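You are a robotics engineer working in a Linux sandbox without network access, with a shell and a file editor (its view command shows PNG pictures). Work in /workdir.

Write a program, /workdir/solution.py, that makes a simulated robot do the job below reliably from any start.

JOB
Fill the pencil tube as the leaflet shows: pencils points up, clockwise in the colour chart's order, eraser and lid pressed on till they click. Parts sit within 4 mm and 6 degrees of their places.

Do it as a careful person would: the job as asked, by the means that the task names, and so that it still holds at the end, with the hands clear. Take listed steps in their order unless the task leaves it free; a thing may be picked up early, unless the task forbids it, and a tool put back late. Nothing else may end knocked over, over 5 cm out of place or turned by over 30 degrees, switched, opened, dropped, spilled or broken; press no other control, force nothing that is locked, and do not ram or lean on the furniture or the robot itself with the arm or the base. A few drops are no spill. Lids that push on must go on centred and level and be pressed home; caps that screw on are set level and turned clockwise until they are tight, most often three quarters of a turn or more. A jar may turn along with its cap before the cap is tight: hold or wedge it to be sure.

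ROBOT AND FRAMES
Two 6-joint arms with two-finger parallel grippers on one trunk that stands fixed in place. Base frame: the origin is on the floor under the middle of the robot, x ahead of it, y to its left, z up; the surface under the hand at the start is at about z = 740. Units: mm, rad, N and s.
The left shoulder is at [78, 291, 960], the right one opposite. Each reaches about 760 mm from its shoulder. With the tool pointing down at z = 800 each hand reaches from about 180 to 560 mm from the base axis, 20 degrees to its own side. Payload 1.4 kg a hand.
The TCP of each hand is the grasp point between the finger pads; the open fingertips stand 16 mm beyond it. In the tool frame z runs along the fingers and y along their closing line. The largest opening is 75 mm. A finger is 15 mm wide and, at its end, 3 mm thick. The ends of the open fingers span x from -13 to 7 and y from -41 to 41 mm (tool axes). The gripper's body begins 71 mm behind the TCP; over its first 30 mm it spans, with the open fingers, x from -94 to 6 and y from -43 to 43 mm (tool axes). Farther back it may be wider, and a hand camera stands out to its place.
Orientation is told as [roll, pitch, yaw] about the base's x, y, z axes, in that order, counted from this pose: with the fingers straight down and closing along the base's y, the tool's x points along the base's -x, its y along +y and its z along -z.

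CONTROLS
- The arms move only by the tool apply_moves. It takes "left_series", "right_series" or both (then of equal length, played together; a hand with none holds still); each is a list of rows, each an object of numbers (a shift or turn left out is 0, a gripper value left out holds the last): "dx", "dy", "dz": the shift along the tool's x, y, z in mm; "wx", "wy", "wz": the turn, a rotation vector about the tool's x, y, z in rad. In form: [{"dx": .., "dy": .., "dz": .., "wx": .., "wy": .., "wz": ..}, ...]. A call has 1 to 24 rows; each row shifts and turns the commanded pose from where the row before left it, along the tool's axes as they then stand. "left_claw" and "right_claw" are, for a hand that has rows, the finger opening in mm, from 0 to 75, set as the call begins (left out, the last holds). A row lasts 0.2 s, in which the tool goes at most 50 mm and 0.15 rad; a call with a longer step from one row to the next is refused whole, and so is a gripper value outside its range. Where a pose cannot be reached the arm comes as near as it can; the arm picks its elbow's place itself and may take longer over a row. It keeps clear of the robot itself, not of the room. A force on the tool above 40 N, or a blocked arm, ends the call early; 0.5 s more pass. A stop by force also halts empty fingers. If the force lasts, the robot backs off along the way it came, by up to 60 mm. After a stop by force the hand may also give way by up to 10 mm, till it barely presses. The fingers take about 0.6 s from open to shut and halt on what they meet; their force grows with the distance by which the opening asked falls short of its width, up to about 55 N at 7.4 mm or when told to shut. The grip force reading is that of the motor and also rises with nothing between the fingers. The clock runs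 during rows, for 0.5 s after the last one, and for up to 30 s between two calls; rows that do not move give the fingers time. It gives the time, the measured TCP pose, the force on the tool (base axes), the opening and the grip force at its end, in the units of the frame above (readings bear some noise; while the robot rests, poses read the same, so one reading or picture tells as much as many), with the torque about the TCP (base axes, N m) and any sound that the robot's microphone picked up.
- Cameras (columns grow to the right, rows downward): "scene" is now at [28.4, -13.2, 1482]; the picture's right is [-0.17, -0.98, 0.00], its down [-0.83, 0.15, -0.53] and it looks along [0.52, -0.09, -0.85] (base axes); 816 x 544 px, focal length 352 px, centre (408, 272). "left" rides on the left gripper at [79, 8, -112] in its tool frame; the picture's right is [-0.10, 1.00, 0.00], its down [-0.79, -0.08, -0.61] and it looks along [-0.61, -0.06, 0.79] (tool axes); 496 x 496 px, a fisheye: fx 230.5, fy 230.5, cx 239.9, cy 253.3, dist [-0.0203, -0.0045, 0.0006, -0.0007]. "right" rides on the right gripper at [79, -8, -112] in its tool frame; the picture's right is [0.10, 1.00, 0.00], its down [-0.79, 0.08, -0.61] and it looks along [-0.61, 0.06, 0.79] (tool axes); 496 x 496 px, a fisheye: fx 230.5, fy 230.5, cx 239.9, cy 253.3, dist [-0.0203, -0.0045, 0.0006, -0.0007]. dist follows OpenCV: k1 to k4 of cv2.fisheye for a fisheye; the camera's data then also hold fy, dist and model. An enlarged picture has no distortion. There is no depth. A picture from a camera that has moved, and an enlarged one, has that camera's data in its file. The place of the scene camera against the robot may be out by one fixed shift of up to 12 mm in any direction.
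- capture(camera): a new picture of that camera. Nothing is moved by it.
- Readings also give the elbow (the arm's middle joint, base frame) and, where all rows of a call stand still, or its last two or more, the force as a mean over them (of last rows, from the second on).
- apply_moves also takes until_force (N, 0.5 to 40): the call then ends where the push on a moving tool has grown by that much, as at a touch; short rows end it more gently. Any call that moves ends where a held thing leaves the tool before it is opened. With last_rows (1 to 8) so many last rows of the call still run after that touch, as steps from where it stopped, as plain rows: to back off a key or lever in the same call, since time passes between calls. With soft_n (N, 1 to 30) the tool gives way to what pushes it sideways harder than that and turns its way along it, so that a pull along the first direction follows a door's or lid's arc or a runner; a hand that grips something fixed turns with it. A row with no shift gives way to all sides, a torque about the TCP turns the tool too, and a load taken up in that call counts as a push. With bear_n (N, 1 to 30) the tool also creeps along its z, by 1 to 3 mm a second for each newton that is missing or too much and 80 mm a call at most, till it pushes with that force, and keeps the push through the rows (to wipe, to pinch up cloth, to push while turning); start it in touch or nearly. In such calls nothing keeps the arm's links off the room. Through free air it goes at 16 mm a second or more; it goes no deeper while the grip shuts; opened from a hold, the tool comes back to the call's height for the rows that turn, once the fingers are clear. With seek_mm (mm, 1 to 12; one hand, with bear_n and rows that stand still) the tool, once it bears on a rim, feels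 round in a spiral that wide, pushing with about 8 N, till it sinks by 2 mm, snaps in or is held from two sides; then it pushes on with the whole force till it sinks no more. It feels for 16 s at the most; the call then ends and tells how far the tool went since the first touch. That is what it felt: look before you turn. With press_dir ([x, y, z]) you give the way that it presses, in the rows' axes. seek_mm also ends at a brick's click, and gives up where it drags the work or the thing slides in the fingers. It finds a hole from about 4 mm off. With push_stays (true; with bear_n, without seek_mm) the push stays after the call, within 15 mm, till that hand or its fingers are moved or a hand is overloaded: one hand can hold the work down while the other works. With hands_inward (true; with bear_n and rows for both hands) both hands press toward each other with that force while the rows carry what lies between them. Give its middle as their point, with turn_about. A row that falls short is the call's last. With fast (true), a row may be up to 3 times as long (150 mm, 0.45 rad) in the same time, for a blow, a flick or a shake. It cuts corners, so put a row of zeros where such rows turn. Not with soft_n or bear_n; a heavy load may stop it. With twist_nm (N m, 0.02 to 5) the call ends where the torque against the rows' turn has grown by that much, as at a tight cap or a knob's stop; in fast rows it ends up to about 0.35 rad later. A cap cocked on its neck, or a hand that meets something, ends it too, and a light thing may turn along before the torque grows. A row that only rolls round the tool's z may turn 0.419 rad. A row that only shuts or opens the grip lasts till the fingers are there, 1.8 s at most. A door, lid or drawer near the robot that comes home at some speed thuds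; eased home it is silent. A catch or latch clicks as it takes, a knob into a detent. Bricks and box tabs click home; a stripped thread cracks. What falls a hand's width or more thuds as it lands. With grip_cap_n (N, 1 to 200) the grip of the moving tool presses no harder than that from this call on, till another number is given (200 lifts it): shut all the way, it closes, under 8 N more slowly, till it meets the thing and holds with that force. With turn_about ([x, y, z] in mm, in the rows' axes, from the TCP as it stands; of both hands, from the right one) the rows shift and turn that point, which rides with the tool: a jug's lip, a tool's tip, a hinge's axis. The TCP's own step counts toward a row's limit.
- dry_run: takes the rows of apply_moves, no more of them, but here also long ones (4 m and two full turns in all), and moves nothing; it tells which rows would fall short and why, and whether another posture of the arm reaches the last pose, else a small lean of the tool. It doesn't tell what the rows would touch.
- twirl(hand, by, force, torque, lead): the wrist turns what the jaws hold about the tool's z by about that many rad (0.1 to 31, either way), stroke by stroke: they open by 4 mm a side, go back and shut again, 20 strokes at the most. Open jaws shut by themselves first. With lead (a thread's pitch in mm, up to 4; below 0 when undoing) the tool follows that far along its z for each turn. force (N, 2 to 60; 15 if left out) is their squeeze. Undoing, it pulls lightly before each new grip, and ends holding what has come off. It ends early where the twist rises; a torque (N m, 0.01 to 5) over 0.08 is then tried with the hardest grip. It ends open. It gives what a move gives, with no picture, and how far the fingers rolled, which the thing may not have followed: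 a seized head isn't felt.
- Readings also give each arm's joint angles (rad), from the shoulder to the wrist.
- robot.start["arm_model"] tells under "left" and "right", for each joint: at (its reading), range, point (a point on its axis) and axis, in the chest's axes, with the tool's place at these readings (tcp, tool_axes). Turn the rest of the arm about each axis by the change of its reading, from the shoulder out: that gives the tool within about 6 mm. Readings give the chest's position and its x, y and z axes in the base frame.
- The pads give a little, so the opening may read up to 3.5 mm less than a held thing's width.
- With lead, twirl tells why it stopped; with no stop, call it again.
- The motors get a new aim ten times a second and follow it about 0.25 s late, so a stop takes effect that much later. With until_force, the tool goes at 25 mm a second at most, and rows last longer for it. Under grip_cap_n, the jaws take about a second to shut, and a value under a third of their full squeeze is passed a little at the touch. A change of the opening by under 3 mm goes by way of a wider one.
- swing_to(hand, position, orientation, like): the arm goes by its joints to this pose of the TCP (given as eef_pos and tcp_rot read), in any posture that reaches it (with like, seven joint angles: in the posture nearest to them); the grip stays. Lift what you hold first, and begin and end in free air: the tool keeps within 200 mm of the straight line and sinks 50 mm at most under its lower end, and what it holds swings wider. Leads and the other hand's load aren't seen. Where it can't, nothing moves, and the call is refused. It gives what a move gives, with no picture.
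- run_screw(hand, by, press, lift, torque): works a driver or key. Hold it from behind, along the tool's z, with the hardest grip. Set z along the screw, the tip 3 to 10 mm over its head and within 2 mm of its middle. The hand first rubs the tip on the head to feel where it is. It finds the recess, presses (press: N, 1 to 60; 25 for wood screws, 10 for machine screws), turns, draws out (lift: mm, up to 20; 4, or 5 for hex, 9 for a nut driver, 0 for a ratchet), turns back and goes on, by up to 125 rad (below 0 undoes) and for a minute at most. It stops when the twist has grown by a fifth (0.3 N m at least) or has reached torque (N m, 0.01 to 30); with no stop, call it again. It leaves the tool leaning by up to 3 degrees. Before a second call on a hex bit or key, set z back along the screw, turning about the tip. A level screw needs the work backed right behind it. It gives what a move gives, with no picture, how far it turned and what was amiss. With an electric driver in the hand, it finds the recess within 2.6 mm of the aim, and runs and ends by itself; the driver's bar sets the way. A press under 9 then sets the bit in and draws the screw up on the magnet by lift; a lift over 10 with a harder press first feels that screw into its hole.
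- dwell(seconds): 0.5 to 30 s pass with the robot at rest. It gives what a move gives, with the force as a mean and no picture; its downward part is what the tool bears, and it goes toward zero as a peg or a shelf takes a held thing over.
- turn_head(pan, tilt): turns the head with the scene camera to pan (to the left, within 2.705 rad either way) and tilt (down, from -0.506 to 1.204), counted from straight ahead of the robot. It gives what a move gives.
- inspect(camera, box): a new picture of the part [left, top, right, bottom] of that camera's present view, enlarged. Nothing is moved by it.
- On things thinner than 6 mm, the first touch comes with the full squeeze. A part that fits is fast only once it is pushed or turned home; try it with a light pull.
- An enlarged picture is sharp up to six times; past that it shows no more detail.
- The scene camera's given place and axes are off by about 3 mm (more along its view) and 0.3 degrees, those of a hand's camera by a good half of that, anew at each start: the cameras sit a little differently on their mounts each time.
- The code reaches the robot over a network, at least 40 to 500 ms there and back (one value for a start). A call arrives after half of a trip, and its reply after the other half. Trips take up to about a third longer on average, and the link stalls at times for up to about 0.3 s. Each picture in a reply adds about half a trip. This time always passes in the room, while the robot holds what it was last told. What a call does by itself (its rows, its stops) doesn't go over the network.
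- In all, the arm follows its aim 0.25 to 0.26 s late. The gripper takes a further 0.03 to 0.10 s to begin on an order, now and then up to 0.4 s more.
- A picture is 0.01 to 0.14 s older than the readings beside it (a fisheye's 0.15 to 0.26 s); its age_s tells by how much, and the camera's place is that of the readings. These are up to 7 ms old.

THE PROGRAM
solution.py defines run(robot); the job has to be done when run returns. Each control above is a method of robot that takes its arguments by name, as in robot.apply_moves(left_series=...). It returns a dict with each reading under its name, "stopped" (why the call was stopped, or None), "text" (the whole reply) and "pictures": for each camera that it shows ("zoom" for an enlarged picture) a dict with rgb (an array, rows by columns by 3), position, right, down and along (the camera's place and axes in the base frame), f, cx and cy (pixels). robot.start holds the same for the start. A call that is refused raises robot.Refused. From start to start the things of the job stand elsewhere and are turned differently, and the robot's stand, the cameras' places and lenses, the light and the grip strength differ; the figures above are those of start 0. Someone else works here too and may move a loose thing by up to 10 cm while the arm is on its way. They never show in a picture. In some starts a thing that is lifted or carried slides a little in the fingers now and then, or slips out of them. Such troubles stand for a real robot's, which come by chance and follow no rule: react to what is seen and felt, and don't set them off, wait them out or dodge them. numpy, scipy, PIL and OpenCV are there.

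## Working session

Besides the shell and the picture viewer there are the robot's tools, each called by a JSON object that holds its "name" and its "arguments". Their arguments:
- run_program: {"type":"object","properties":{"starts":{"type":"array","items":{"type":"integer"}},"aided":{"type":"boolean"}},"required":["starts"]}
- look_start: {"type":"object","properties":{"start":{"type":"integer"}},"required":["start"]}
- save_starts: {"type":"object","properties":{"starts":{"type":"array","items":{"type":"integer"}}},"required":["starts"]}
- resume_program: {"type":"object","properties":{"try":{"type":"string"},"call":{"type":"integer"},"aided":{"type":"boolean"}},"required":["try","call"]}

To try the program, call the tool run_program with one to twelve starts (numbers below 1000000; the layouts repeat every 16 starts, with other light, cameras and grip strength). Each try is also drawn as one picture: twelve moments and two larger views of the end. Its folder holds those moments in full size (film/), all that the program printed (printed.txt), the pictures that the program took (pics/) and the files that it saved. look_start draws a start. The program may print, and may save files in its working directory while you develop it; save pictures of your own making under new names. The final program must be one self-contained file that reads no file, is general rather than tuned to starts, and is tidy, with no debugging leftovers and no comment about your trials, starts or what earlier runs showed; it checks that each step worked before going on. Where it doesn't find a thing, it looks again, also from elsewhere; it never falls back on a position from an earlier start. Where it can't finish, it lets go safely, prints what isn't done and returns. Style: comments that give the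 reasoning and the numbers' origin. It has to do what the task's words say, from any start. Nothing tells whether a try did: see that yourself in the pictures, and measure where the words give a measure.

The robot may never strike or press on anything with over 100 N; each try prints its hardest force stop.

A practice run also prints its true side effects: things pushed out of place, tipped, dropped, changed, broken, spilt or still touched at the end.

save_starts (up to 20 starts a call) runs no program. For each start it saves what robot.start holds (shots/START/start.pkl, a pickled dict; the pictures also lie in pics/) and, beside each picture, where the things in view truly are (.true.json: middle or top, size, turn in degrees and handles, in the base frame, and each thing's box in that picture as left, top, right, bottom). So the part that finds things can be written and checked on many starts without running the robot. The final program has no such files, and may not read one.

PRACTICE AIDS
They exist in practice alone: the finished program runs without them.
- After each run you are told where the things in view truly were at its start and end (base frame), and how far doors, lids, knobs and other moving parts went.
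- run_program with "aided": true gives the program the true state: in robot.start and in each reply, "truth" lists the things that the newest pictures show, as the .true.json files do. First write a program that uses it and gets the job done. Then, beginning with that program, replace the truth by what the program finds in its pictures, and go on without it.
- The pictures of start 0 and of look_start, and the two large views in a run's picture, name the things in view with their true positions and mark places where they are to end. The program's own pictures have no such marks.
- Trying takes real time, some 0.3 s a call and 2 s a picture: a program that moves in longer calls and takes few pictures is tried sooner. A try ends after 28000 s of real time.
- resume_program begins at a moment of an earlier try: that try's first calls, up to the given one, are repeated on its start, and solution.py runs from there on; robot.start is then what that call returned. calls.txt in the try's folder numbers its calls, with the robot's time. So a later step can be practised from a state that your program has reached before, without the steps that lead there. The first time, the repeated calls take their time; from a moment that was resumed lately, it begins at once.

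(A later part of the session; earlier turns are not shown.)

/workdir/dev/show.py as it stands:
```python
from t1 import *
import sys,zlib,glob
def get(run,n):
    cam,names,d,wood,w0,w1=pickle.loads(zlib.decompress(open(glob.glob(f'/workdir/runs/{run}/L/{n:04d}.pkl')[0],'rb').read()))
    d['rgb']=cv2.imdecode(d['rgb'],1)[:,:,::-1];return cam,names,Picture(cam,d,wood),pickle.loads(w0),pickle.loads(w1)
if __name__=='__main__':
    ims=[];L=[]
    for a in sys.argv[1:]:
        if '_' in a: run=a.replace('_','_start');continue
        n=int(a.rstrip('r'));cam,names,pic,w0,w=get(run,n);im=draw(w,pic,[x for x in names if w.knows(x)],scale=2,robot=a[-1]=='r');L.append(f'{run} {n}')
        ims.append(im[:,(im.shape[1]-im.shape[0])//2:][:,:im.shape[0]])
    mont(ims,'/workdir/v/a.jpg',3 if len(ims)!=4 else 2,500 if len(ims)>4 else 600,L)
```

```bash
cd /workdir/dev; cat mock.py; ls /workdir/runs/019_start12 | head -20; du -sh /workdir/runs; df -h /workdir | tail -1
```

```text
"""offline stand-in: ideal kinematics + friction, fits from the truth. usage: mock.py starts.. [-e event]"""
import sys,os,glob,json,pickle,time,traceback
sys.path.insert(0,'/workdir/dev')
import h,sol
from h import *
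rng=np.random.default_rng(1)
def truths(s):
    T={}
    for k in range(s%16,48,16):
        for f in glob.glob(f'/workdir/shots/{k}/pics/*true.json'):
            for t in json.load(open(f))['things']: T.setdefault(NAMES.get(t['name'],t['name']),t)
    T.update({k:v for k,v in json.load(open('/workdir/dev/extra.json')).get(str(s%16),{}).items() if k not in T})
    P={}
    for n,t in T.items():
        if n in PENCILS:
            a=np.radians(t['yaw']+90);ax=np.array([np.cos(a),np.sin(a),0]);P[n]=along(np.array(t['centre'])+Z*.4-87.5*ax,ax,np.cross(Z,ax))
        elif n in SHAPES: P[n]=frame([*t['centre'][:2],t['foot_top_z'][0]],Z*np.radians(t['yaw']))
    return P
class Mock:
    class Refused(Exception): pass
    def __init__(s,n,events=()):
        s.start=pickle.load(open(f'/workdir/shots/{n}/start.pkl','rb'));s.arms={k:Arm(k,s.start) for k in('left','right')}
        s.views={k:Picture(k,v) for k,v in s.start['pictures'].items()};s.w=World(s.arms,s.views);s.t=0;s.events=list(events);s.gap={};s.n=0
        P=truths(n);s.missing=[k for k in SHAPES if k not in P]
        for k,p in P.items(): s.w.attach(k,None,p,np.zeros(6))
        s.snapped=set();s.grip={k:None for k in s.arms}
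    def put(s,n,parent,pose): s.w.attach(n,parent,pose,np.zeros(6))
    def apply_moves(s,**k):
        r={'stopped':None,'text':''};w=s.w;s.n+=1
        for side,arm in s.arms.items():
            rows=k.get(side+'_series')
            if not rows: continue
            assert 1<=len(rows)<=24
            c=k.get(side+'_claw');other=s.arms['left' if side=='right' else 'right']
            if c is not None:
                assert 0<=c<=75
                if c>0:
                    arm.width=c;n=s.grip[side];s.grip[side]=arm.holds=None
                    if n and s.grip[other.side]!=n:
                        b=PARTS[n].base;T=w.relative(n,b);m=min(HOLES,key=lambda x:np.hypot(*(x-T[:3,3])[:2])) if n in PENCILS else Z*PARTS[n].mouth
                        if np.hypot(*(T[:3,3]-m)[:2])<3 and T[2,3]<m[2]: s.put(n,b,w.pose(b)@frame([*m[:2],PARTS[n].seat],Z*bearing(T[:,0])))
                        else: p=w.pose(n);p=shifted(p,Z*(TABLE-carry(p,SHAPES[n].skin)[:,2].min()));s.put(n,None,p);log('MOCK set down',n,p[:3,3],p[:3,2])
                elif not s.grip[side]:
                    arm.width=0.;pad=carry(w.pose(side+' tool'),PAD)
                    for n in PARTS:
                        p=carry(inverse(w.pose(n)),pad) if w.knows(n) else [99]*3
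                        if np.hypot(*p[:2])<11 and 0<p[2]<SHAPES[n].height and not(n=='tube' and p[2]>80):
                            arm.width=PARTS[n].width-.5;s.grip[side]=arm.holds=n;other.holds=None if other.holds==n else other.holds;s.put(n,side+' tool',w.pose(n))
            cmd=chain(arm.aim)[-1]
            for row in rows:
                tw=np.array([row.get(x,0) for x in('dx','dy','dz','wx','wy','wz')]);assert np.linalg.norm(tw[:3])<=50 and np.linalg.norm(tw[3:])<=.15,tw
                cmd=cmd@from_twist(tw);a=joints_for(cmd);s.t+=.2
                if a is None or room_left(a)<0: r['row out of reach']=1;arm.aim=arm.q.copy();break
                arm.aim=a;F=FRICTION+.0007*rng.standard_normal(6);arm.q=np.where(abs(a-arm.q)>FRICTION+1e-4,a-np.sign(a-arm.q)*F,arm.q)
                if len(rows)>6:
                    pad=carry(w.pose(side+' tool'),PAD)
                    g=w.clearance(arm,arm.q,w.obstacles(arm,[other.holds]))
                    if g<8: s.gap[s.n]=min(s.gap.get(s.n,99),round(float(g)))
            n=arm.holds
            if n and PARTS[n].press and n not in s.snapped and w.knows(PARTS[n].base):
                T=w.relative(n,PARTS[n].base)
                if np.hypot(*T[:2,3])<3 and T[2,3]<PARTS[n].seat+.8: r['heard']='snap';s.snapped.add(n)
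            for e in list(s.events):
                if e(s,arm,r): s.events.remove(e)
        for side,arm in s.arms.items():
            T=w.pose(side+' tool')@frame(turn=-Y*np.pi)
            r.update({side+'_eef_pos':T[:3,3].tolist(),side+'_tcp_rot':[np.arctan2(T[2,1],T[2,2]),-np.arcsin(T[2,0]),np.arctan2(T[1,0],T[0,0])],side+'_width':arm.width,side+'_force':[0,0,0],side+'_gripper_force':0})
        r['time']=round(s.t,1);return r
    def data(s,camera,T,**k):
        d=dict(s.start['pictures'][camera]);d.update(position=T[:3,3],right=T[:3,0],down=T[:3,1],along=T[:3,2],**k);return d
    def capture(s,camera): return {'pictures':{camera:s.data(camera,s.w.pose(camera))}}
    def inspect(s,camera,box):
        v=s.views[camera];l,t,r,b=box;assert r>l and b>t and l>=0 and t>=0 and r<=v.size[0] and b<=v.size[1],box
        if v.fisheye is not None: raise_=max(np.hypot(x-v.centre[0],y-v.centre[1]) for x in(l,r) for y in(t,b))>250;assert not raise_,box
        k=min(v.size[0]/(r-l),v.size[1]/(b-t));c=np.array([l+r,t+b])/2
        if v.fisheye is None: return {'pictures':{'zoom':s.data(camera,s.w.pose(camera),f=v.focal*k,cx=(v.centre[0]-c[0])*k+v.size[0]/2,cy=(v.centre[1]-c[1])*k+v.size[1]/2)}}
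        u=(np.array([[x,y] for x in(l,r) for y in(t,b)])-v.centre)/v.focal;a=np.linalg.norm(u,axis=1,keepdims=True)+1e-9;u=u*np.tan(a*(1+.022*a*a))/a
        f=496/np.ptp(u,axis=0).max();m=(u.max(0)+u.min(0))/2
        return {'pictures':{'zoom':s.data(camera,s.w.pose(camera),f=f,cx=248-f*m[0],cy=248-f*m[1],model=None)}}
def fit(s,pic,name):
    start=s.relative(name,pic.camera);prior,m=s.doubt(name,pic.camera);prior+=np.diag(FIT_FLOOR**2)
    o,_=s.visible(pic,name,start,s.blinds(pic.camera))
    if len(o.points)<10: return None
    true=M.w.relative(name,pic.camera);tw=twist_of(inverse(start)@true)
    if name!='insert': tw=twist_of(inverse(start)@true@frame(turn=-Z*bearing((inverse(start)@true)[:,0])))
    else: a=bearing((inverse(start)@true)[:,0]);tw=twist_of(inverse(start)@true@frame(turn=-Z*round(a/.62832)*.62832))
    _,_,S,_=in_picture(pic,start,o);N=S.T@S/(0.6+.08*np.linalg.norm(S[:,:3],axis=1).mean())**2*.5;C=np.linalg.inv(np.linalg.inv(prior)+N);est=C@N@tw
    ok=est@np.linalg.solve(prior,est)<25
    return Fit(name,pic.camera,.8 if ok else .3,len(S),est,C,prior,s.covariance@m.T@np.linalg.inv(prior),start)
def find(s,names,pictures,racked=False):
    list(pictures)
    for n in names:
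        s.world.forget(n)
        if M.w.knows(n) and M.w.parent[n] is None: s.world.attach(n,None,M.w.pose(n),spread(3,.004));s.rig.look('scene',[n])
    return all(s.world.knows(n) for n in names)
def moved(name,d):
    def e(s,arm,r):
        if np.linalg.norm(s.w.pose(arm.side+' tool')[:3,3]-s.w.pose(name)[:3,3])<(260 if name=='holder' else 200) and (name=='holder')==bool(arm.holds):
            s.put(name,None,shifted(s.w.pose(name),np.array(d)));log('MOCK moved',name);return 1
    return e
def drop(name,place,yaw,lying=True,after=6):
    c=[0]
    def e(s,arm,r):
        c[0]+=arm.holds==name
        if c[0]>after:
            ax=np.array([np.cos(yaw),np.sin(yaw),0]);s.put(name,None,along(np.array([*place,TABLE+SHAPES[name].radius]),ax,np.cross(Z,ax)) if lying else frame([*place,TABLE]))
            s.grip[arm.side]=arm.holds=None;arm.width=0.;r['stopped']='left the tool';arm.aim=arm.q.copy();log('MOCK dropped',name);return 1
    return e
def like(o):
    def f(s,c,p):
        if c!='wood': return o(s,c,p)
        p=carry(s.pose,p);ok=(p[:,0]>300)&(p[:,0]<730)
        for n in M.w.parts:
            if not M.w.parent[n]: ok&=np.linalg.norm(p[:,None,:2]-carry(M.w.pose(n),SHAPES[n].skin)[::4,:2],axis=2).min(1)>(30 if n in PENCILS else 10)
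        return ok*1.
    return f
Picture.like=like(Picture.like)
if __name__=='__main__':
    a=sys.argv[1:];ev=a[a.index('-e')+1] if '-e' in a else '';only=a[a.index('-p')+1].split(',') if '-p' in a else None
    n=int(a[0]);d=f'/workdir/mock/{n}';os.makedirs(d,exist_ok=True);os.chdir(d)
    World.fit=fit;Finder.find=find;h.LIGHT=True
    if only: 
        o=Job.persist;Job.persist=lambda s,k:o(s,k) if k in only or k not in PENCILS else True
    M=Mock(n,eval('['+ev+']'));t=time.time()
    try: sol.run(install(M))
    except Exception: print(traceback.format_exc(limit=-3))
    print('start',n,'calls',h.SPY.n,'t',round(time.time()-t),'missing',M.missing,'gaps',sorted(M.gap.items(),key=lambda x:x[1])[:4])
L
calls.txt
film
film.png
joints.jsonl
log.txt
pics
printed.txt
solution.py
1.8G	/workdir/runs
/dev/vda        252G  3.3G   78G   4% /
```

```bash
cd /workdir/runs; seg(){ awk -v a=$2 -v b=$3 '$1+0>=a && $1+0<=b' $1/log.txt | cut -c1-170; }; for s in 1 7 9 12 13; do echo == $s; grep PRINT 019_start$s/log.txt | cut -c1-120; done; seg 019_start12 380 432
```

```text
== 1
289 PRINT orange: the orange does not sit home
293 PRINT orange: the right camera does not show the orange where it was
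303 PRINT orange: the right camera does not show the orange where it was
313 PRINT orange: the right camera does not show the orange where it was
323 PRINT orange: the right camera does not show the orange where it was
332 PRINT orange: the right camera does not show the orange where it was
339 PRINT Not fitted: orange, yellow, green, teal, blue, purple, pink, brown, black, lid
== 7
32 PRINT tube: the right camera does not show the tube where it was
664 PRINT blue: the blue does not go home on the insert
848 PRINT pink: the pink does not sit home
867 PRINT pink: the pink does not sit home
1095 PRINT The pencil tube is filled and closed.
== 9
114 PRINT insert: the insert is not seen in the hand
179 PRINT eraser: the right arm found no free way
183 PRINT eraser: the right arm cannot reach that far
185 PRINT eraser: the right arm cannot reach that far
187 PRINT eraser: the right arm cannot reach that far
189 PRINT eraser: the right arm cannot reach that far
191 PRINT eraser: the right arm cannot reach that far
197 PRINT Not fitted: eraser, red, orange, yellow, green, teal, blue, purple, pink, brown, black, lid
== 12
410 PRINT red: the red is not seen in the hand
419 PRINT red: the red is not seen in the hand
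428 PRINT red: the red is not seen in the hand
725 PRINT yellow: the yellow does not go home on the insert
751 PRINT yellow: the insert is not where it was
784 PRINT yellow: the yellow is not seen in the hand
1346 PRINT lid: the lid does not sit home
1430 PRINT lid: the lid does not sit home
1480 PRINT lid: the lid is nowhere to be seen
1527 PRINT lid: the lid is nowhere to be seen
1575 PRINT lid: the lid is nowhere to be seen
1622 PRINT lid: the lid is nowhere to be seen
1623 PRINT Not fitted: lid
== 13
434 PRINT yellow: the right hand was held up
481 PRINT yellow: the yellow does not sit home
485 PRINT yellow: the right camera does not show the yellow where it was
494 PRINT yellow: the right camera does not show the yellow where it was
512 PRINT yellow: no hand reaches both the yellow and the insert
514 PRINT yellow: no hand reaches both the yellow and the insert
515 PRINT Not fitted: yellow, green, teal, blue, purple, pink, brown, black, lid
380 LOOK right f962 eraser:q0.89/20 d0.1 insert:q0.84/46 d2.8 tube:q0.76/75 d0.4 | [ -1.   -1.3 104.4] lean [5 2] sd [0.9 0.4 0.3]
381  sr 0.6 0.6 1.5 -1.4 > 1.9 1.3 5.8 r -1 -21 15 F -8 -4 25 push 19 z 97.2 
382  sr 0.6 1.7 1.3 5.8 > -0.5 -0.6 -6.0 r -16 5 3 F 1 -1 -0 push 0 z 109.0 
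383  sr 0.6 -0.4 -0.8 -2.0 > 0.3 -1.2 -0.2 r -8 4 -29 F -8 -0 3 push 2 z 107.2 
384  sr 0.6 0.2 -1.2 -3.2 > 0.2 -0.8 -2.6 r -5 6 -31 F -7 -1 5 push 2 z 106.6 
385 LOOK right f868 eraser:q0.98/20 d0.1 insert:q0.74/72 d2.7 tube:q0.82/89 d0.5 | [ -1.1  -1.2 104.4] lean [0 0] sd [0.9 0.4 0.2]
386  sr 0.6 0.8 1.3 -1.4 > 0.9 0.7 -1.3 r -4 -1 -30 F -6 -2 8 push 5 z 104.3 
387 LOOK right f914 eraser:q0.89/20 d0.1 insert:q0.89/53 d0.4 tube:q0.80/81 d0.3 | [ -0.8  -1.1 104.3] lean [3 1] sd [0.9 0.4 0.2]
387 == release
389 CLAW right (40,) w39.8 grip 0.0 F[ 0.2 -1.   1.7] 
390  sr 8.0 -6.1 -12.9 20.2 > -1.3 -2.1 -4.8 r -6 20 -2 
391  sr 8.0 -7.4 -15.0 15.4 > -3.6 -1.0 -2.2 r -4 12 -3 
392 LOOK right f405 eraser:q0.99/34 d4.6 insert:q0.80/72 d2.0 | [ -0.6  -0.6 104.2] lean [-5 -3] sd [0.8 0.4 0.4]
393 TRAVEL right t=595.1 to [ 241.7 -530.2 1053.3] room 0.74 w39.8 
394 LOOK scene f2288 eraser:q0.97/34 d2.2 insert:q0.84/70 d0.8 | [ -0.4  -0.  103.8] lean [-10  -3] sd [0.3 0.3 0.3]
394 == fit red
395 LOOK scene f2296 red:q0.91/58 d0.0 
395 == take red 19
396 TRAVEL left t=602.5 to [434.9 100.9 866.1] room 1.13 w19.2 
397 LOOK left f447 red:q0.92/58 d10.3 
398  sl 6.0 11.2 -1.8 -21.2 > 3.4 1.4 3.0 r -10 -4 4 
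399  sl 6.0 14.6 -0.4 -18.2 > 2.2 -1.3 1.6 r 1 -5 -5 
400 LOOK left f756 red:q0.92/58 d2.1 
401  sl 2.5 13.9 0.4 -32.6 > 0.9 -0.7 -0.3 r -1 -5 2 
402 LOOK left f849 red:q0.91/58 d1.4 
403  sl 1.8 9.0 -0.7 -24.8 > 0.3 1.1 -2.0 r -1 18 -3 
404  sl 1.8 0.3 1.1 -2.0 > -0.3 1.4 -1.1 r -8 7 -3 
405 LOOK left f969 red:q0.62/56 d0.7 
406 CLAW left (0, 20) w6.9 grip 39.4 F[-3.8  1.5  1.6] 
407  sl 8.0 0.0 0.0 35.0 > -1.7 0.3 1.2 r -4 -3 -1 
407 == hand_over
408 TRAVEL left t=622.8 to [ 462.9  -49.6 1034.9] room 1.07 w6.9 
409 LOOK left f710 red:q0.43/20 d1.1 | [-14.7 133.9 249.2] lean [ -59 -783] sd [6.  5.1 4.6]
410 LOOK left f375 red:q0.49/20 d1.7 | [-14.8 133.9 249.2] lean [ -59 -783] sd [13.5  5.2 10.1]
410 PRINT red: the red is not seen in the hand
410 == recover
411 CLAW left (0, 20) w6.9 grip 38.5 F[ 5.3 -2.3  1.1] 
414 TRAVEL left t=634.9 to [ 244.2  534.8 1053.7] room 0.74 w6.9 
415 LOOK scene f2288 holder:q0.77/88 d4.9 
415 == fit red
415 == hand_over
417 TRAVEL left t=643.3 to [ 461.3  -51.9 1028.8] room 1.08 w6.0 
418 LOOK left f361 red:q0.46/19 d3.5 | [-21.2 129.5 243.2] lean [ -54 -790] sd [14.1  5.5 10.6]
419 LOOK left f255 red:q0.42/21 d2.5 | [-21.2 129.6 243. ] lean [ -54 -790] sd [18.6  5.6 13.9]
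419 PRINT red: the red is not seen in the hand
419 == recover
420 CLAW left (0, 20) w6.0 grip 21.7 F[0.5 0.  2.8] 
423 TRAVEL left t=655.2 to [ 241.7  534.9 1054.9] room 0.74 w6.0 
424 LOOK scene f2288 holder:q0.80/91 d0.1 
424 == fit red
424 == hand_over
426 TRAVEL left t=663.4 to [ 461.4  -49.2 1025.5] room 1.08 w6.0 
427 LOOK left f249 red:q0.49/17 d1.9 | [-20.4 132.5 240.3] lean [ -51 -794] sd [19.   5.8 14.3]
428 LOOK left f186 red:q0.28/46 d15.2 | [-20.4 132.5 240.3] lean [ -51 -794] sd [22.5  5.9 16.9]
428 PRINT red: the red is not seen in the hand
428 == recover
429 CLAW left (0, 20) w6.0 grip 21.9 F[-1.2  0.6  1.2] 
432 TRAVEL left t=675.4 to [ 242.7  534.8 1052.8] room 0.74 w6.0 
```

```bash
cd /workdir/dev; python show.py 019_12 405 409r 410 418 428 019_7 32r
```

```text
(no output)
```

View /workdir/v/a.jpg

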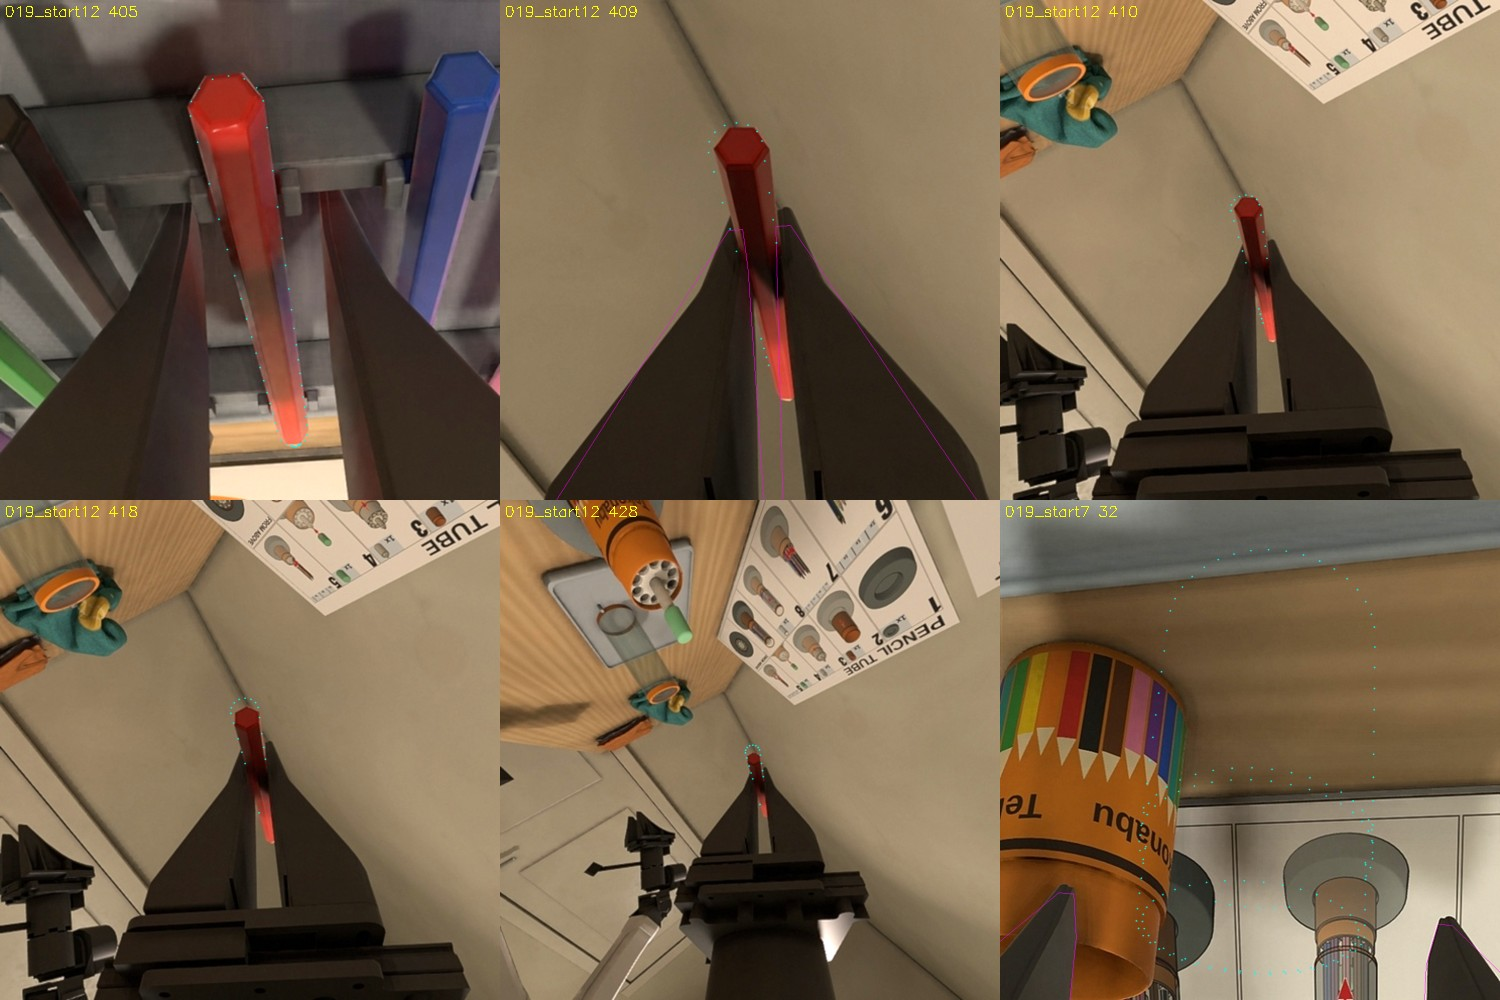

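```bash
cd /workdir/runs; seg(){ awk -v a=$2 -v b=$3 '$1+0>=a && $1+0<=b' $1/log.txt | cut -c1-150; }; seg 019_start12 433 470 | grep -v ' s[lr] '; echo ...; seg 019_start12 355 381
```

```text
433 LOOK scene f2288 holder:q0.80/91 d0.1 
433 == fit red
433 == hand_over
435 TRAVEL left t=683.7 to [ 461.   -48.9 1021.5] room 1.08 w6.0 
436 LOOK left f182 red:hid | [-20.8 133.1 236.7] lean [ -50 -799] sd [22.9  6.1 17.2]
437 LOOK left f230 red:q0.71/14 d8.0 | [-23.6 130.8 243.7] lean [ -25 -823] sd [3.7 5.6 8.6]
437 == take red 30
438 TRAVEL right t=689.5 to [ 433.3 -229.2 1141.7] room 0.60 w30.0 
439 LOOK right f389 red:q0.91/38 d13.7 | [-22.5 141.6 241.3] lean [ -17 -855] sd [2.5 3.6 4.2]
442 LOOK right f440 red:q1.00/46 d3.5 | [-24.9 140.2 241.2] lean [ -11 -855] sd [2.2 2.2 2.9]
444 LOOK right f425 red:q0.95/43 d0.7 | [-24.7 140.4 240.8] lean [  -5 -855] sd [2.2 2.1 2.7]
446 LOOK right f398 red:q0.85/41 d0.4 | [-24.6 140.2 240.9] lean [  -7 -856] sd [2.1 2.  2.7]
447 CLAW right (0, 20) w5.9 grip 22.0 F[-1.  -0.9  2.3] 
448 CLAW left (30,) w30.2 grip 0.0 F[-1.6  2.2  2. ] 
451 TRAVEL left t=713.2 to [ 244.   532.6 1032.5] room 0.74 w30.2 
451 == approach 0.6368553149234417
452 TRAVEL right t=717.1 to [ 487.1 -137.1 1113.6] room 0.57 w5.9 
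453 LOOK right f262 red:q0.97/36 d1.1 | [-13.7   9.7 206.2] lean [0 2] sd [2.8 2.9 2. ]
454 LOOK scene f2288 red:q1.00/20 d2.6 insert:q0.33/70 d0.3 tube:q0.46/118 d0.7 | [-11.4   9.6 207.4] lean [2 4] sd [1.8 0.9 1.7]
455 LOOK right f406 red:q1.00/16 d0.1 insert:q0.66/72 d5.1 tube:q0.93/59 d0.6 | [-12.3  11.  209.6] lean [1 4] sd [0.8 0.9 0.8]
462 LOOK right f713 red:q0.89/16 d0.3 insert:q0.84/71 d2.8 tube:q0.85/91 d1.1 | [-10.5  13.3  95.7] lean [0 5] sd [0.4 0.6 0.8]
463 == insert 0.6368553149234417
464 LOOK right f737 red:q0.72/16 d0.1 insert:q0.84/60 d1.4 tube:q0.81/108 d0.3 | [-13.5  10.7  86.9] lean [1 5] sd [0.4 0.7 0.9]
465 LOOK scene f2288 red:q0.83/31 d3.4 insert:q0.46/61 d0.4 tube:q0.60/122 d1.7 | [-14.2  10.2  88.1] lean [-3  3] sd [0.4 0.4 0.5]
...
355  sr 0.6 1.2 1.5 5.0 > 0.2 -1.1 -6.4 r -13 7 -82 F 3 -1 -1 push 0 z 109.4 
356  sr 0.6 0.2 -1.2 -2.0 > -0.3 -0.3 -0.1 r -9 -1 -73 F -2 -0 4 push 2 z 107.5 
357  sr 0.6 -0.4 -0.3 -3.2 > -0.5 -0.5 -3.0 r -9 2 -75 F -5 -1 3 push 2 z 107.3 
358 LOOK right f850 eraser:q0.98/20 d0.1 insert:q0.54/68 d1.6 tube:q0.81/93 d1.8 | [ -0.7  -0.2 105.9] lean [2 1] sd [0.9 0.4 0.3]
359  sr 0.6 0.6 0.4 -2.0 > 0.6 0.4 -1.4 r -0 -3 -75 F -6 -2 7 push 5 z 105.3 
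360  sr 0.6 0.6 0.3 -2.3 > 0.6 0.0 -2.3 r -0 -3 -75 F -5 -1 8 push 5 z 105.3 
361 LOOK right f887 eraser:q0.86/20 d0.1 insert:q0.85/60 d1.5 tube:q0.82/87 d0.2 | [ -0.8  -1.3 104.6] lean [5 2] sd [0.8 0.4 0.3]
362  sr 0.6 0.3 1.4 -1.6 > 0.5 1.9 -0.5 r 1 -6 -78 F -6 -3 12 push 8 z 103.5 
363  sr 0.6 0.5 1.9 -0.5 > 0.5 1.8 -0.4 r -2 -6 -81 F -6 -3 12 push 8 z 103.4 
364 LOOK right f923 eraser:q0.82/20 d0.1 insert:q0.90/53 d1.1 tube:q0.82/82 d0.7 | [ -0.6  -1.2 104.4] lean [6 4] sd [0.9 0.4 0.3]
365  sr 0.6 0.2 1.3 -1.4 > 0.1 2.2 0.2 r 3 -6 -85 F -7 -2 17 push 13 z 102.8 
366  sr 0.6 0.1 2.2 0.2 > 0.1 2.2 0.4 r 2 -5 -87 F -7 -3 17 push 13 z 102.6 
367 LOOK right f943 eraser:q0.97/20 d0.1 insert:q0.90/56 d2.4 tube:q0.76/78 d0.9 | [ -0.5  -1.  104.3] lean [6 2] sd [0.9 0.4 0.3]
368  sr 0.6 0.2 1.1 -1.3 > 0.4 1.3 4.5 r -6 -21 -97 F -8 -3 23 push 19 z 98.4 
369  sr 0.6 0.3 1.4 4.5 > 0.2 -0.8 -6.2 r -18 11 -124 F 4 -0 -1 push 0 z 109.2 
370  sr 0.6 0.1 -1.0 -2.0 > -0.6 -0.7 -0.7 r -7 -0 -156 F -7 -1 1 push 2 z 107.9 
371  sr 0.6 -0.6 -0.7 -3.2 > -0.7 -0.4 -2.7 r -3 2 -164 F -6 -0 3 push 2 z 107.4 
372 LOOK right f859 eraser:q0.97/20 d0.0 insert:q0.79/73 d3.2 tube:q0.76/91 d0.2 | [ -0.9  -1.3 104.5] lean [2 0] sd [0.9 0.4 0.2]
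373  sr 0.6 0.4 1.5 -1.5 > 0.4 0.2 -1.3 r -2 -6 -193 F -7 -1 6 push 5 z 104.2 
374 LOOK right f904 eraser:q0.98/20 d0.1 insert:q0.93/57 d0.6 tube:q0.81/83 d0.5 | [ -0.9  -1.3 104.4] lean [3 2] sd [0.9 0.4 0.2]
375  sr 0.6 0.4 1.4 -1.4 > 0.5 1.6 -0.1 r -4 -5 -199 F -5 -3 12 push 8 z 103.1 
376  sr 0.6 0.5 1.6 -0.1 > 0.2 1.2 -0.4 r -5 -10 -230 F -7 -2 11 push 8 z 103.4 
377 LOOK right f923 eraser:q0.98/20 d0.3 insert:q0.86/47 d1.1 tube:q0.86/80 d0.2 | [ -0.8  -1.3 104.4] lean [5 4] sd [0.9 0.4 0.2]
378  sr 0.6 0.3 1.5 -1.4 > 0.4 2.7 0.2 r -7 -8 -245 F -7 -3 18 push 13 z 102.8 
379  sr 0.6 0.4 2.7 0.2 > 0.2 2.7 1.0 r -2 -3 14 F -1 -3 15 push 13 z 101.9 
380 LOOK right f962 eraser:q0.89/20 d0.1 insert:q0.84/46 d2.8 tube:q0.76/75 d0.4 | [ -1.   -1.3 104.4] lean [5 2] sd [0.9 0.4 0.3]
381  sr 0.6 0.6 1.5 -1.4 > 1.9 1.3 5.8 r -1 -21 15 F -8 -4 25 push 19 z 97.2 
```

```bash
cd /workdir/runs; seg(){ awk -v a=$2 -v b=$3 '$1+0>=a && $1+0<=b' $1/log.txt | cut -c1-150; }; seg 019_start9 95 186 | grep -v ' s[lr] '; grep -n "==\ fit" 019_start12/log.txt | cut -d: -f2 | tr '\n' ';'
```

```text
97 == sink 0.6429791292838397
102 LOOK right f668 insert:q1.00/12 d0.6 tube:q0.82/67 d3.8 holder:hid | [ 0.9  0.4 60.7] lean [ 3 14] sd [0.6 0.6 0.8]
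112 LOOK right f817 insert:q0.40/36 d0.4 tube:q0.79/52 d0.6 holder:hid | [ 1.1  0.7 44.3] lean [3 8] sd [1.3 1.3 1.1]
113 LOOK right f325 insert:q0.49/52 d0.6 | [ 1.1  0.6 44.2] lean [3 8] sd [4.7 4.7 3.2]
114 LOOK right f230 insert:q0.43/52 d0.6 | [ 1.1  0.6 44.2] lean [3 9] sd [14.4 14.3  9.6]
114 PRINT insert: the insert is not seen in the hand
114 == recover
115 CLAW right (0, 25) w11.0 grip 24.4 F[-1.4  0.2 -0.1] 
120 TRAVEL right t=184.3 to [ 238.6 -538.3 1047.8] room 0.74 w11.0 
121 LOOK scene f1876 holder:q0.85/92 d0.2 
121 == fit insert
121 == approach 0.6429939609216379
123 TRAVEL right t=192.6 to [622.7 122.7 956.5] room 0.47 w11.0 
124 LOOK right f230 insert:q0.87/79 d0.7 | [ -0.7   2.4 113.1] lean [-3  0] sd [3.  3.  1.9]
125 LOOK right f357 insert:q0.70/27 d0.2 tube:q0.85/109 d4.0 holder:hid | [ -3.6   1.3 112.7] lean [-2  1] sd [0.4 0.7 0.2]
127 == insert 0.6429939609216379
128 LOOK right f462 insert:q0.88/28 d1.0 tube:q0.88/79 d0.9 holder:hid | [ 0.3  1.4 97.9] lean [-1 -2] sd [0.5 0.4 0.3]
129 LOOK scene f1876 insert:q0.99/31 d0.5 tube:q0.95/104 d0.5 holder:q0.87/76 d0.2 | [-0.   0.7 98.1] lean [-1 -5] sd [0.4 0.3 0.3]
134 == sink 0.6429939609216379
138 LOOK right f718 insert:hid tube:q0.82/66 d2.1 holder:hid | [ 0.5  0.2 65.7] lean [10 11] sd [1.2 1.2 0.8]
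139 LOOK right f326 insert:q0.88/57 d0.9 | [-0.1 -0.3 65.2] lean [12 13] sd [0.6 0.7 0.3]
145 LOOK right f813 insert:q0.40/36 d0.3 tube:q0.83/52 d1.0 holder:hid | [ 0.6  0.4 44.6] lean [5 6] sd [1.3 1.3 0.8]
146 LOOK right f322 insert:q0.46/53 d0.1 | [ 0.5  0.6 44.6] lean [4 6] sd [4.8 4.7 3.1]
147 LOOK right f230 insert:q0.70/49 d0.2 | [ 0.6  0.6 44.4] lean [14 13] sd [1.  1.1 0.4]
151 LOOK right f864 insert:q0.41/48 d0.6 tube:q0.85/52 d1.3 holder:hid | [ 1.   0.3 23. ] lean [-2  1] sd [1.5 1.6 0.8]
152 LOOK right f323 insert:q0.51/46 d0.3 | [ 0.8  0.1 23.2] lean [-6  0] sd [1.1 1.1 0.4]
155 == release
157 CLAW right (32,) w32.3 grip 0.1 F[1.  0.5 0.3] 
160 LOOK right f354 insert:q0.83/36 d1.3 tube:q0.94/125 d1.5 | [0.  0.1 4.1] lean [2 0] sd [0.9 0.9 0.3]
162 TRAVEL right t=239.4 to [ 242.8 -539.4 1050.2] room 0.74 w32.3 
163 LOOK scene f1882 insert:q0.92/104 d0.7 tube:q0.90/134 d0.5 | [0.6 0.  4.1] lean [-3  0] sd [0.5 0.4 0.2]
163 == fit eraser
164 LOOK scene f1876 eraser:q0.88/34 d1.4 
164 == take eraser 40
165 TRAVEL right t=247.0 to [ 584.5 -142.1  858.5] room 0.92 w40.2 
166 LOOK right f1850 eraser:q0.97/34 d3.6 
169 LOOK right f1850 eraser:q0.97/34 d1.6 
171 LOOK right f1850 eraser:q0.85/34 d0.8 
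173 LOOK right f1850 eraser:q0.88/34 d1.4 
174 CLAW right (0, 40) w16.2 grip 39.5 F[-6.  -1.6  2.1] 
175 == set_down
176 TRAVEL right t=264.4 to [ 243.5 -540.4 1051.6] room 0.74 w16.2 
177 LOOK right f1355 eraser:q0.85/22 d0.5 | [-284.6 -715.7  285.2] lean [-115  113] sd [5.8 4.3 6.1]
179 TRAVEL right t=291.9 to [274.4 -32.3 821.9] room 0.89 w16.2  [right hand out of reach, approached as far as the arm can: row 17 (row 17: the arm w
179 PRINT eraser: the right arm found no free way
179 == recover
180 CLAW right (0, 40) w16.2 grip 39.0 F[ 0.5 -0.3  1.8] 
182 TRAVEL right t=299.6 to [ 230.  -538.6 1052.7] room 0.74 w16.2 
183 LOOK scene f1876 holder:q0.87/93 d0.2 
183 == fit eraser
183 == approach 1.2420894072859827
183 PRINT eraser: the right arm cannot reach that far
183 == recover
184 CLAW right (0, 40) w16.2 grip 39.3 F[ 1.7  1.2 -3. ] 
185 LOOK scene f1876 holder:q0.86/93 d0.2 
185 == fit eraser
185 == approach 1.2421411112265126
185 PRINT eraser: the right arm cannot reach that far
185 == recover
186 CLAW right (0, 40) w16.2 grip 39.2 F[ 0.8  0.8 -3.9] 
26 == fit tube;63 == fit insert;119 == fit eraser;394 == fit red;415 == fit red;424 == fit red;433 == fit red;499 == fit orange;583 == fit yellow;732 == fit yellow;758 == fit yellow;792 == fit yellow;846 == fit green;913 == fit teal;981 == fit blue;1047 == fit purple;1112 == fit pink;1176 == fit brown;1241 == fit black;1299 == fit lid;1347 == fit lid;1431 == fit lid;1481 == fit lid;1528 == fit lid;1576 == fit lid;grep: warning: stray \ before white space
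```

```bash
cd /workdir/runs; grep -h "out of reach" 01[4-9]*/log.txt | cut -c1-420 | head; for s in 1 7 9 12 13; do echo "$s: $(grep HEARD 019_start$s/log.txt | cut -d' ' -f1,3 | tr '\n' ';')"; done; seg(){ awk -v a=$2 -v b=$3 '$1+0>=a && $1+0<=b' $1/log.txt | cut -c1-150; }; seg 019_start12 128 175
```

```text
112 CLAW right (32,) w32.2 grip 0.2 F[-0.6 -0.2  0.5]  [right hand out of reach, approached as far as the arm can: row 1 (row 1: the arm can't take that pose from this posture; short by 0.0 mm and 0.087 rad)] [stops so far: 1, the hardest at 40 N]
179 TRAVEL right t=291.9 to [274.4 -32.3 821.9] room 0.89 w16.2  [right hand out of reach, approached as far as the arm can: row 17 (row 17: the arm would meet the robot's body; short by 23.0 mm and 0.035 rad)]
196 TRAVEL right t=340.2 to [280.4 -37.4 824.1] room 0.89 w16.2  [right hand out of reach, approached as far as the arm can: row 17 (row 17: the arm would meet the robot's body; short by 32.0 mm and 0.052 rad)]
1: 143 snap;
7: 154 snap;1088 snap;
9: 
12: 1339 snap;
13: 163 snap;
128 LOOK right f1850 eraser:q0.75/36 d1.0 
129 CLAW right (0, 40) w16.0 grip 39.5 F[-5.4  2.6  2.2] 
130  sr 8.0 0.0 0.0 35.0 > -0.2 -0.2 1.3 r 4 14 -0 
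130 == approach 1.0830080438933816
131 TRAVEL right t=251.5 to [ 495.9 -154.4  901.9] room 0.86 w16.0 
132 LOOK right f1340 eraser:q0.99/20 d0.3 | [ -2.2  -1.8 129. ] lean [17 -6] sd [2.3 1.9 1.7]
133 LOOK right f732 eraser:q0.99/20 d0.0 insert:q0.84/98 d2.5 tube:q0.76/101 d0.8 | [ -2.3  -3.2 130.1] lean [14 -4] sd [0.7 0.4 0.3]
134  sr 1.5 0.1 4.0 -11.0 > 1.4 0.6 4.1 r 3 -18 -60 
135  sr 1.5 1.4 0.6 4.1 > 0.4 0.3 2.9 r 3 -7 -72 
136  sr 1.5 0.4 0.3 2.9 > 0.2 0.9 0.6 r 2 -6 -67 
136 == insert 1.0830080438933816
137 LOOK right f797 eraser:q0.99/20 d0.1 insert:q0.85/96 d0.9 tube:q0.74/96 d0.6 | [ -0.5   0.  117.3] lean [10 -4] sd [0.6 0.3 0.3]
138 LOOK scene f2296 eraser:hid insert:q0.80/78 d0.2 tube:q0.94/120 d0.1 | [ -0.5   0.1 117.2] lean [ 9 -3] sd [0.6 0.4 0.3]
139  sr 0.6 0.5 0.2 -2.7 > 0.1 0.3 1.1 r 6 -7 -85 
140  sr 0.6 0.1 0.3 1.1 > -0.2 -0.2 -0.1 r 4 -2 -93 
140 == sink 1.0830080438933816
141  sr 0.6 -0.2 -0.2 -4.0 > -0.1 0.2 -1.4 r 3 -4 -99 F -6 0 0 push 0 z 112.0 
142  sr 0.6 -0.1 0.3 -6.4 > -0.3 -1.6 -5.6 r 2 7 -128 F -7 -1 1 push 0 z 111.2 
143  sr 0.6 -0.3 -1.6 -2.0 > -0.4 0.0 -1.1 r 7 -2 -109 F -4 -1 3 push 2 z 110.3 
144  sr 0.6 -0.4 0.0 -3.2 > -0.5 0.3 -2.7 r 6 -1 -113 F -4 -2 3 push 2 z 109.8 
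145 LOOK right f846 eraser:q0.98/20 d0.1 insert:q0.85/84 d2.2 tube:q0.75/91 d0.6 | [  0.5   0.2 111.4] lean [0 1] sd [0.7 0.4 0.3]
146  sr 0.6 -0.3 -0.4 -2.0 > -0.5 -0.4 -0.8 r 2 0 -117 F -8 -1 6 push 5 z 110.3 
147  sr 0.6 -0.5 -0.4 -3.2 > -0.3 -0.5 -2.5 r 3 -1 -119 F -6 -1 7 push 5 z 109.6 
148 LOOK right f846 eraser:q0.97/20 d0.1 insert:q0.86/67 d0.8 tube:q0.83/108 d0.4 | [ -0.8  -0.7 104.9] lean [9 0] sd [0.7 0.4 0.3]
149  sr 0.6 0.2 1.0 -1.9 > -0.1 1.5 -0.7 r 3 -9 -132 F -8 -1 9 push 8 z 103.7 
150  sr 0.6 -0.1 1.5 -0.7 > 0.2 1.1 -0.5 r -0 -9 -143 F -6 -2 11 push 8 z 103.5 
151 LOOK right f927 eraser:q0.98/20 d0.2 insert:q0.85/64 d1.4 tube:q0.78/91 d0.5 | [ -1.2  -1.  104.7] lean [8 1] sd [0.7 0.4 0.3]
152  sr 0.6 0.3 1.5 -1.7 > 0.2 1.5 -0.2 r 4 -12 -157 F -7 -3 16 push 13 z 103.2 
153  sr 0.6 0.2 1.5 -0.2 > 0.5 1.6 -0.4 r 5 -8 -165 F -3 -1 16 push 13 z 103.4 
154 LOOK right f936 eraser:q0.97/20 d0.2 insert:q0.85/68 d1.5 tube:q0.81/91 d0.4 | [ -1.2  -1.  104.7] lean [10  3] sd [0.7 0.4 0.3]
155  sr 0.6 0.3 1.5 -1.7 > 0.3 1.6 0.3 r 7 -14 -183 F -6 -2 23 push 19 z 102.7 
156  sr 0.6 0.3 1.6 0.3 > -0.0 -0.2 -4.9 r -4 -2 -200 F -4 -1 3 push 0 z 107.9 
157  sr 0.6 0.0 -0.2 -2.0 > -0.2 0.2 -1.6 r -4 -1 -201 F -3 -1 3 push 2 z 107.5 
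158 LOOK right f870 eraser:q0.97/18 d0.0 insert:q0.78/79 d3.4 tube:q0.80/101 d0.4 | [ -1.6  -1.3 105.1] lean [5 1] sd [0.7 0.4 0.3]
159  sr 0.6 0.5 2.0 -2.0 > -0.0 2.0 -1.2 r 3 -5 -202 F -8 -2 6 push 5 z 104.3 
160  sr 0.6 -0.0 2.0 -1.3 > 0.2 1.9 -1.1 r 3 -4 -206 F -6 -1 8 push 5 z 104.2 
161 LOOK right f925 eraser:q0.98/18 d0.0 insert:q0.86/67 d0.6 tube:q0.75/91 d0.4 | [ -1.3  -1.1 104.7] lean [10  4] sd [0.7 0.4 0.3]
162  sr 0.6 0.3 1.6 -1.7 > 0.1 1.8 -1.0 r 10 -10 -212 F -8 -2 10 push 8 z 104.0 
163  sr 0.6 0.1 1.7 -1.0 > 0.4 2.2 -0.8 r 9 -8 -223 F -7 -1 11 push 8 z 103.8 
164 LOOK right f927 eraser:q0.96/18 d0.1 insert:q0.83/70 d1.5 tube:q0.77/91 d0.5 | [ -1.3  -1.2 104.8] lean [12  6] sd [0.7 0.4 0.3]
165  sr 0.6 0.3 1.7 -1.8 > 0.0 1.7 -0.6 r 11 -9 -233 F -6 -2 17 push 13 z 103.6 
166  sr 0.6 -0.0 1.7 -0.6 > -0.1 1.4 -0.4 r 10 -15 -246 F -6 -2 16 push 13 z 103.4 
167 LOOK right f927 eraser:q0.97/18 d0.2 insert:q0.86/67 d1.6 tube:q0.80/91 d0.2 | [ -1.4  -1.3 104.9] lean [16  7] sd [0.7 0.4 0.3]
168  sr 0.6 0.3 1.8 -1.9 > 0.3 2.4 0.3 r 12 -16 -258 F -6 -2 24 push 19 z 102.7 
169  sr 0.6 0.3 2.3 0.3 > -0.0 0.5 -5.3 r 2 -1 -274 F 2 1 3 push 0 z 108.3 
170  sr 0.6 0.0 0.5 -2.0 > 0.2 0.8 -1.6 r 3 1 -281 F -6 -1 4 push 2 z 107.9 
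171 LOOK right f870 eraser:q0.97/18 d0.1 insert:q0.81/79 d3.3 tube:q0.80/101 d0.4 | [ -1.9  -1.6 105.3] lean [10  7] sd [0.7 0.4 0.3]
172  sr 0.6 0.5 2.3 -2.0 > 0.3 2.3 -1.3 r 9 -3 -281 F -3 -2 6 push 5 z 104.6 
173  sr 0.6 0.3 2.3 -1.6 > 0.3 2.1 -1.5 r 9 -3 -283 F -5 -1 6 push 5 z 104.5 
174 LOOK right f917 eraser:q0.97/18 d0.1 insert:q0.81/69 d0.5 tube:q0.76/91 d0.3 | [ -1.7  -1.4 105.1] lean [13  7] sd [0.7 0.4 0.3]
175  sr 0.6 0.4 2.1 -2.0 > 0.1 2.8 -1.3 r 12 -10 -282 F -8 -1 10 push 8 z 104.4 
```

```bash
cd /workdir/runs; seg(){ awk -v a=$2 -v b=$3 '$1+0>=a && $1+0<=b' $1/log.txt | cut -c1-150; }; seg 019_start1 136 145; echo; seg 019_start7 146 156; echo; seg 019_start13 154 165; echo; sed -n 144,150p 019_start12/calls.txt | cut -c1-260; cat 019_start12/printed.txt | tail -5 | cut -c1-300
```

```text
136 LOOK scene f2076 eraser:hid insert:q0.83/87 d0.2 tube:q0.85/126 d0.2 | [ -0.8  -0.5 118.9] lean [-2  2] sd [0.6 0.4 0.3]
137  sr 0.6 0.3 0.9 -4.4 > -0.4 -0.2 0.9 r 2 1 14 
137 == sink 0.5960192321955333
138  sr 0.6 -0.4 -0.2 -4.0 > -0.5 -0.1 -1.9 r 3 -3 13 F -5 -1 0 push 0 z 111.5 
139  sr 0.6 -0.5 -0.1 -6.4 > -4.9 -1.6 -7.0 r -3 18 14 F 1 0 4 push 0 z 112.1 
140  sr 0.6 -5.0 -1.6 -2.0 > -2.8 -1.2 -1.2 r -0 10 12 F -1 -0 4 push 2 z 111.2 
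141  sr 0.6 -2.8 -1.2 -3.2 > -1.6 -0.5 -2.6 r 1 3 26 F 3 -0 5 push 2 z 110.6 
142 LOOK right f788 eraser:q0.85/22 d0.0 insert:q0.84/77 d0.9 tube:q0.78/101 d0.3 | [ -0.8  -0.3 110.7] lean [-13   7] sd [0.7 0.4 0.3]
143 HEARD snap apply_moves
143  sr 0.6 0.4 0.8 -2.0 > 1.6 0.5 4.3 r 3 -14 16 F -8 -2 3 push 5 z 104.4 
143 == release
145 CLAW right (40,) w39.8 grip 0.0 F[-1.  -0.9 -0.3] 

146 LOOK right f766 eraser:q1.00/23 d0.1 insert:q0.85/96 d1.0 tube:q0.76/102 d0.6 | [ -0.7   0.3 117.1] lean [ 2 -4] sd [0.6 0.3 0.3]
147 LOOK scene f2188 eraser:hid insert:q0.82/87 d0.2 tube:q0.88/128 d0.2 | [ -0.6   0.3 117. ] lean [ 3 -4] sd [0.6 0.4 0.3]
148  sr 0.6 0.5 0.5 -2.5 > -0.1 -0.2 -1.8 r 4 0 -56 
148 == sink 0.7017680429898812
149  sr 0.6 -0.1 -0.2 -4.0 > -2.9 0.0 -4.5 r 4 10 -56 F -2 0 1 push 0 z 116.8 
150  sr 0.6 -2.9 0.0 -2.0 > 2.3 0.1 5.6 r 4 -19 -56 F -3 -0 2 push 2 z 109.2 
151  sr 0.6 2.2 0.2 -3.2 > 0.5 0.0 0.2 r 4 -5 -55 F 8 -1 0 push 0 z 105.7 
152  sr 0.6 0.5 -0.0 -2.7 > -0.5 0.2 -2.2 r 3 6 -54 F 2 -1 1 push 0 z 105.2 
153  sr 0.6 -0.5 0.2 -2.0 > -0.0 0.7 -1.0 r 3 1 -53 F -4 -0 3 push 2 z 104.2 
154 HEARD snap apply_moves
154  sr 0.6 -0.0 0.7 -1.2 > 0.5 -0.4 -0.1 r 1 -1 -59 F -3 -1 4 push 2 z 103.1 
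154 == release
156 CLAW right (40,) w39.9 grip 0.1 F[-1.5  0.5  1.7] 

154  sr 0.6 1.6 -0.8 -0.5 > -0.2 -0.9 -0.7 r -0 5 87 
155  sr 0.6 -0.2 -0.9 -0.7 > 2.2 -0.1 0.4 r 2 -8 102 
156  sr 0.6 2.2 -0.1 0.4 > 1.5 -0.1 -0.9 r 1 -5 107 
157  sr 0.6 1.5 -0.1 -0.9 > -1.3 -0.7 -1.3 r -2 7 112 
158  sr 0.6 -1.3 -0.7 -1.3 > -1.4 -0.9 -1.8 r -2 7 108 
159  sr 0.6 -1.4 -0.9 -1.8 > -0.6 -0.1 -0.3 r 1 2 108 
159 == sink 0.2507567912850249
160  sr 0.6 -0.6 -0.1 -4.0 > 0.3 -0.4 -0.1 r 3 -4 109 F -6 -3 0 push 0 z 111.0 
161  sr 0.6 0.4 -0.4 -6.4 > -7.2 -1.3 -8.3 r -9 27 114 F 7 1 6 push 0 z 112.8 
162  sr 0.6 -7.2 -1.3 -2.0 > 1.2 -0.3 -0.7 r 0 -4 100 F 3 1 0 push 2 z 111.5 
163 HEARD snap apply_moves
163  sr 0.6 1.2 -0.3 -3.2 > 1.2 -0.2 2.7 r 4 -4 91 F 7 2 4 push 2 z 105.6 
163 == release
165 CLAW right (40,) w39.6 grip 0.2 F[-1.1 -0.3 -0.3] 

144 267.8 s apply_moves
145 268.2 s inspect
146 270.0 s apply_moves
147 271.4 s apply_moves
148 271.8 s inspect
149 273.8 s apply_moves
150 275.1 s apply_moves
1480 lid: the lid is nowhere to be seen
1527 lid: the lid is nowhere to be seen
1575 lid: the lid is nowhere to be seen
1622 lid: the lid is nowhere to be seen
1623 Not fitted: lid
```

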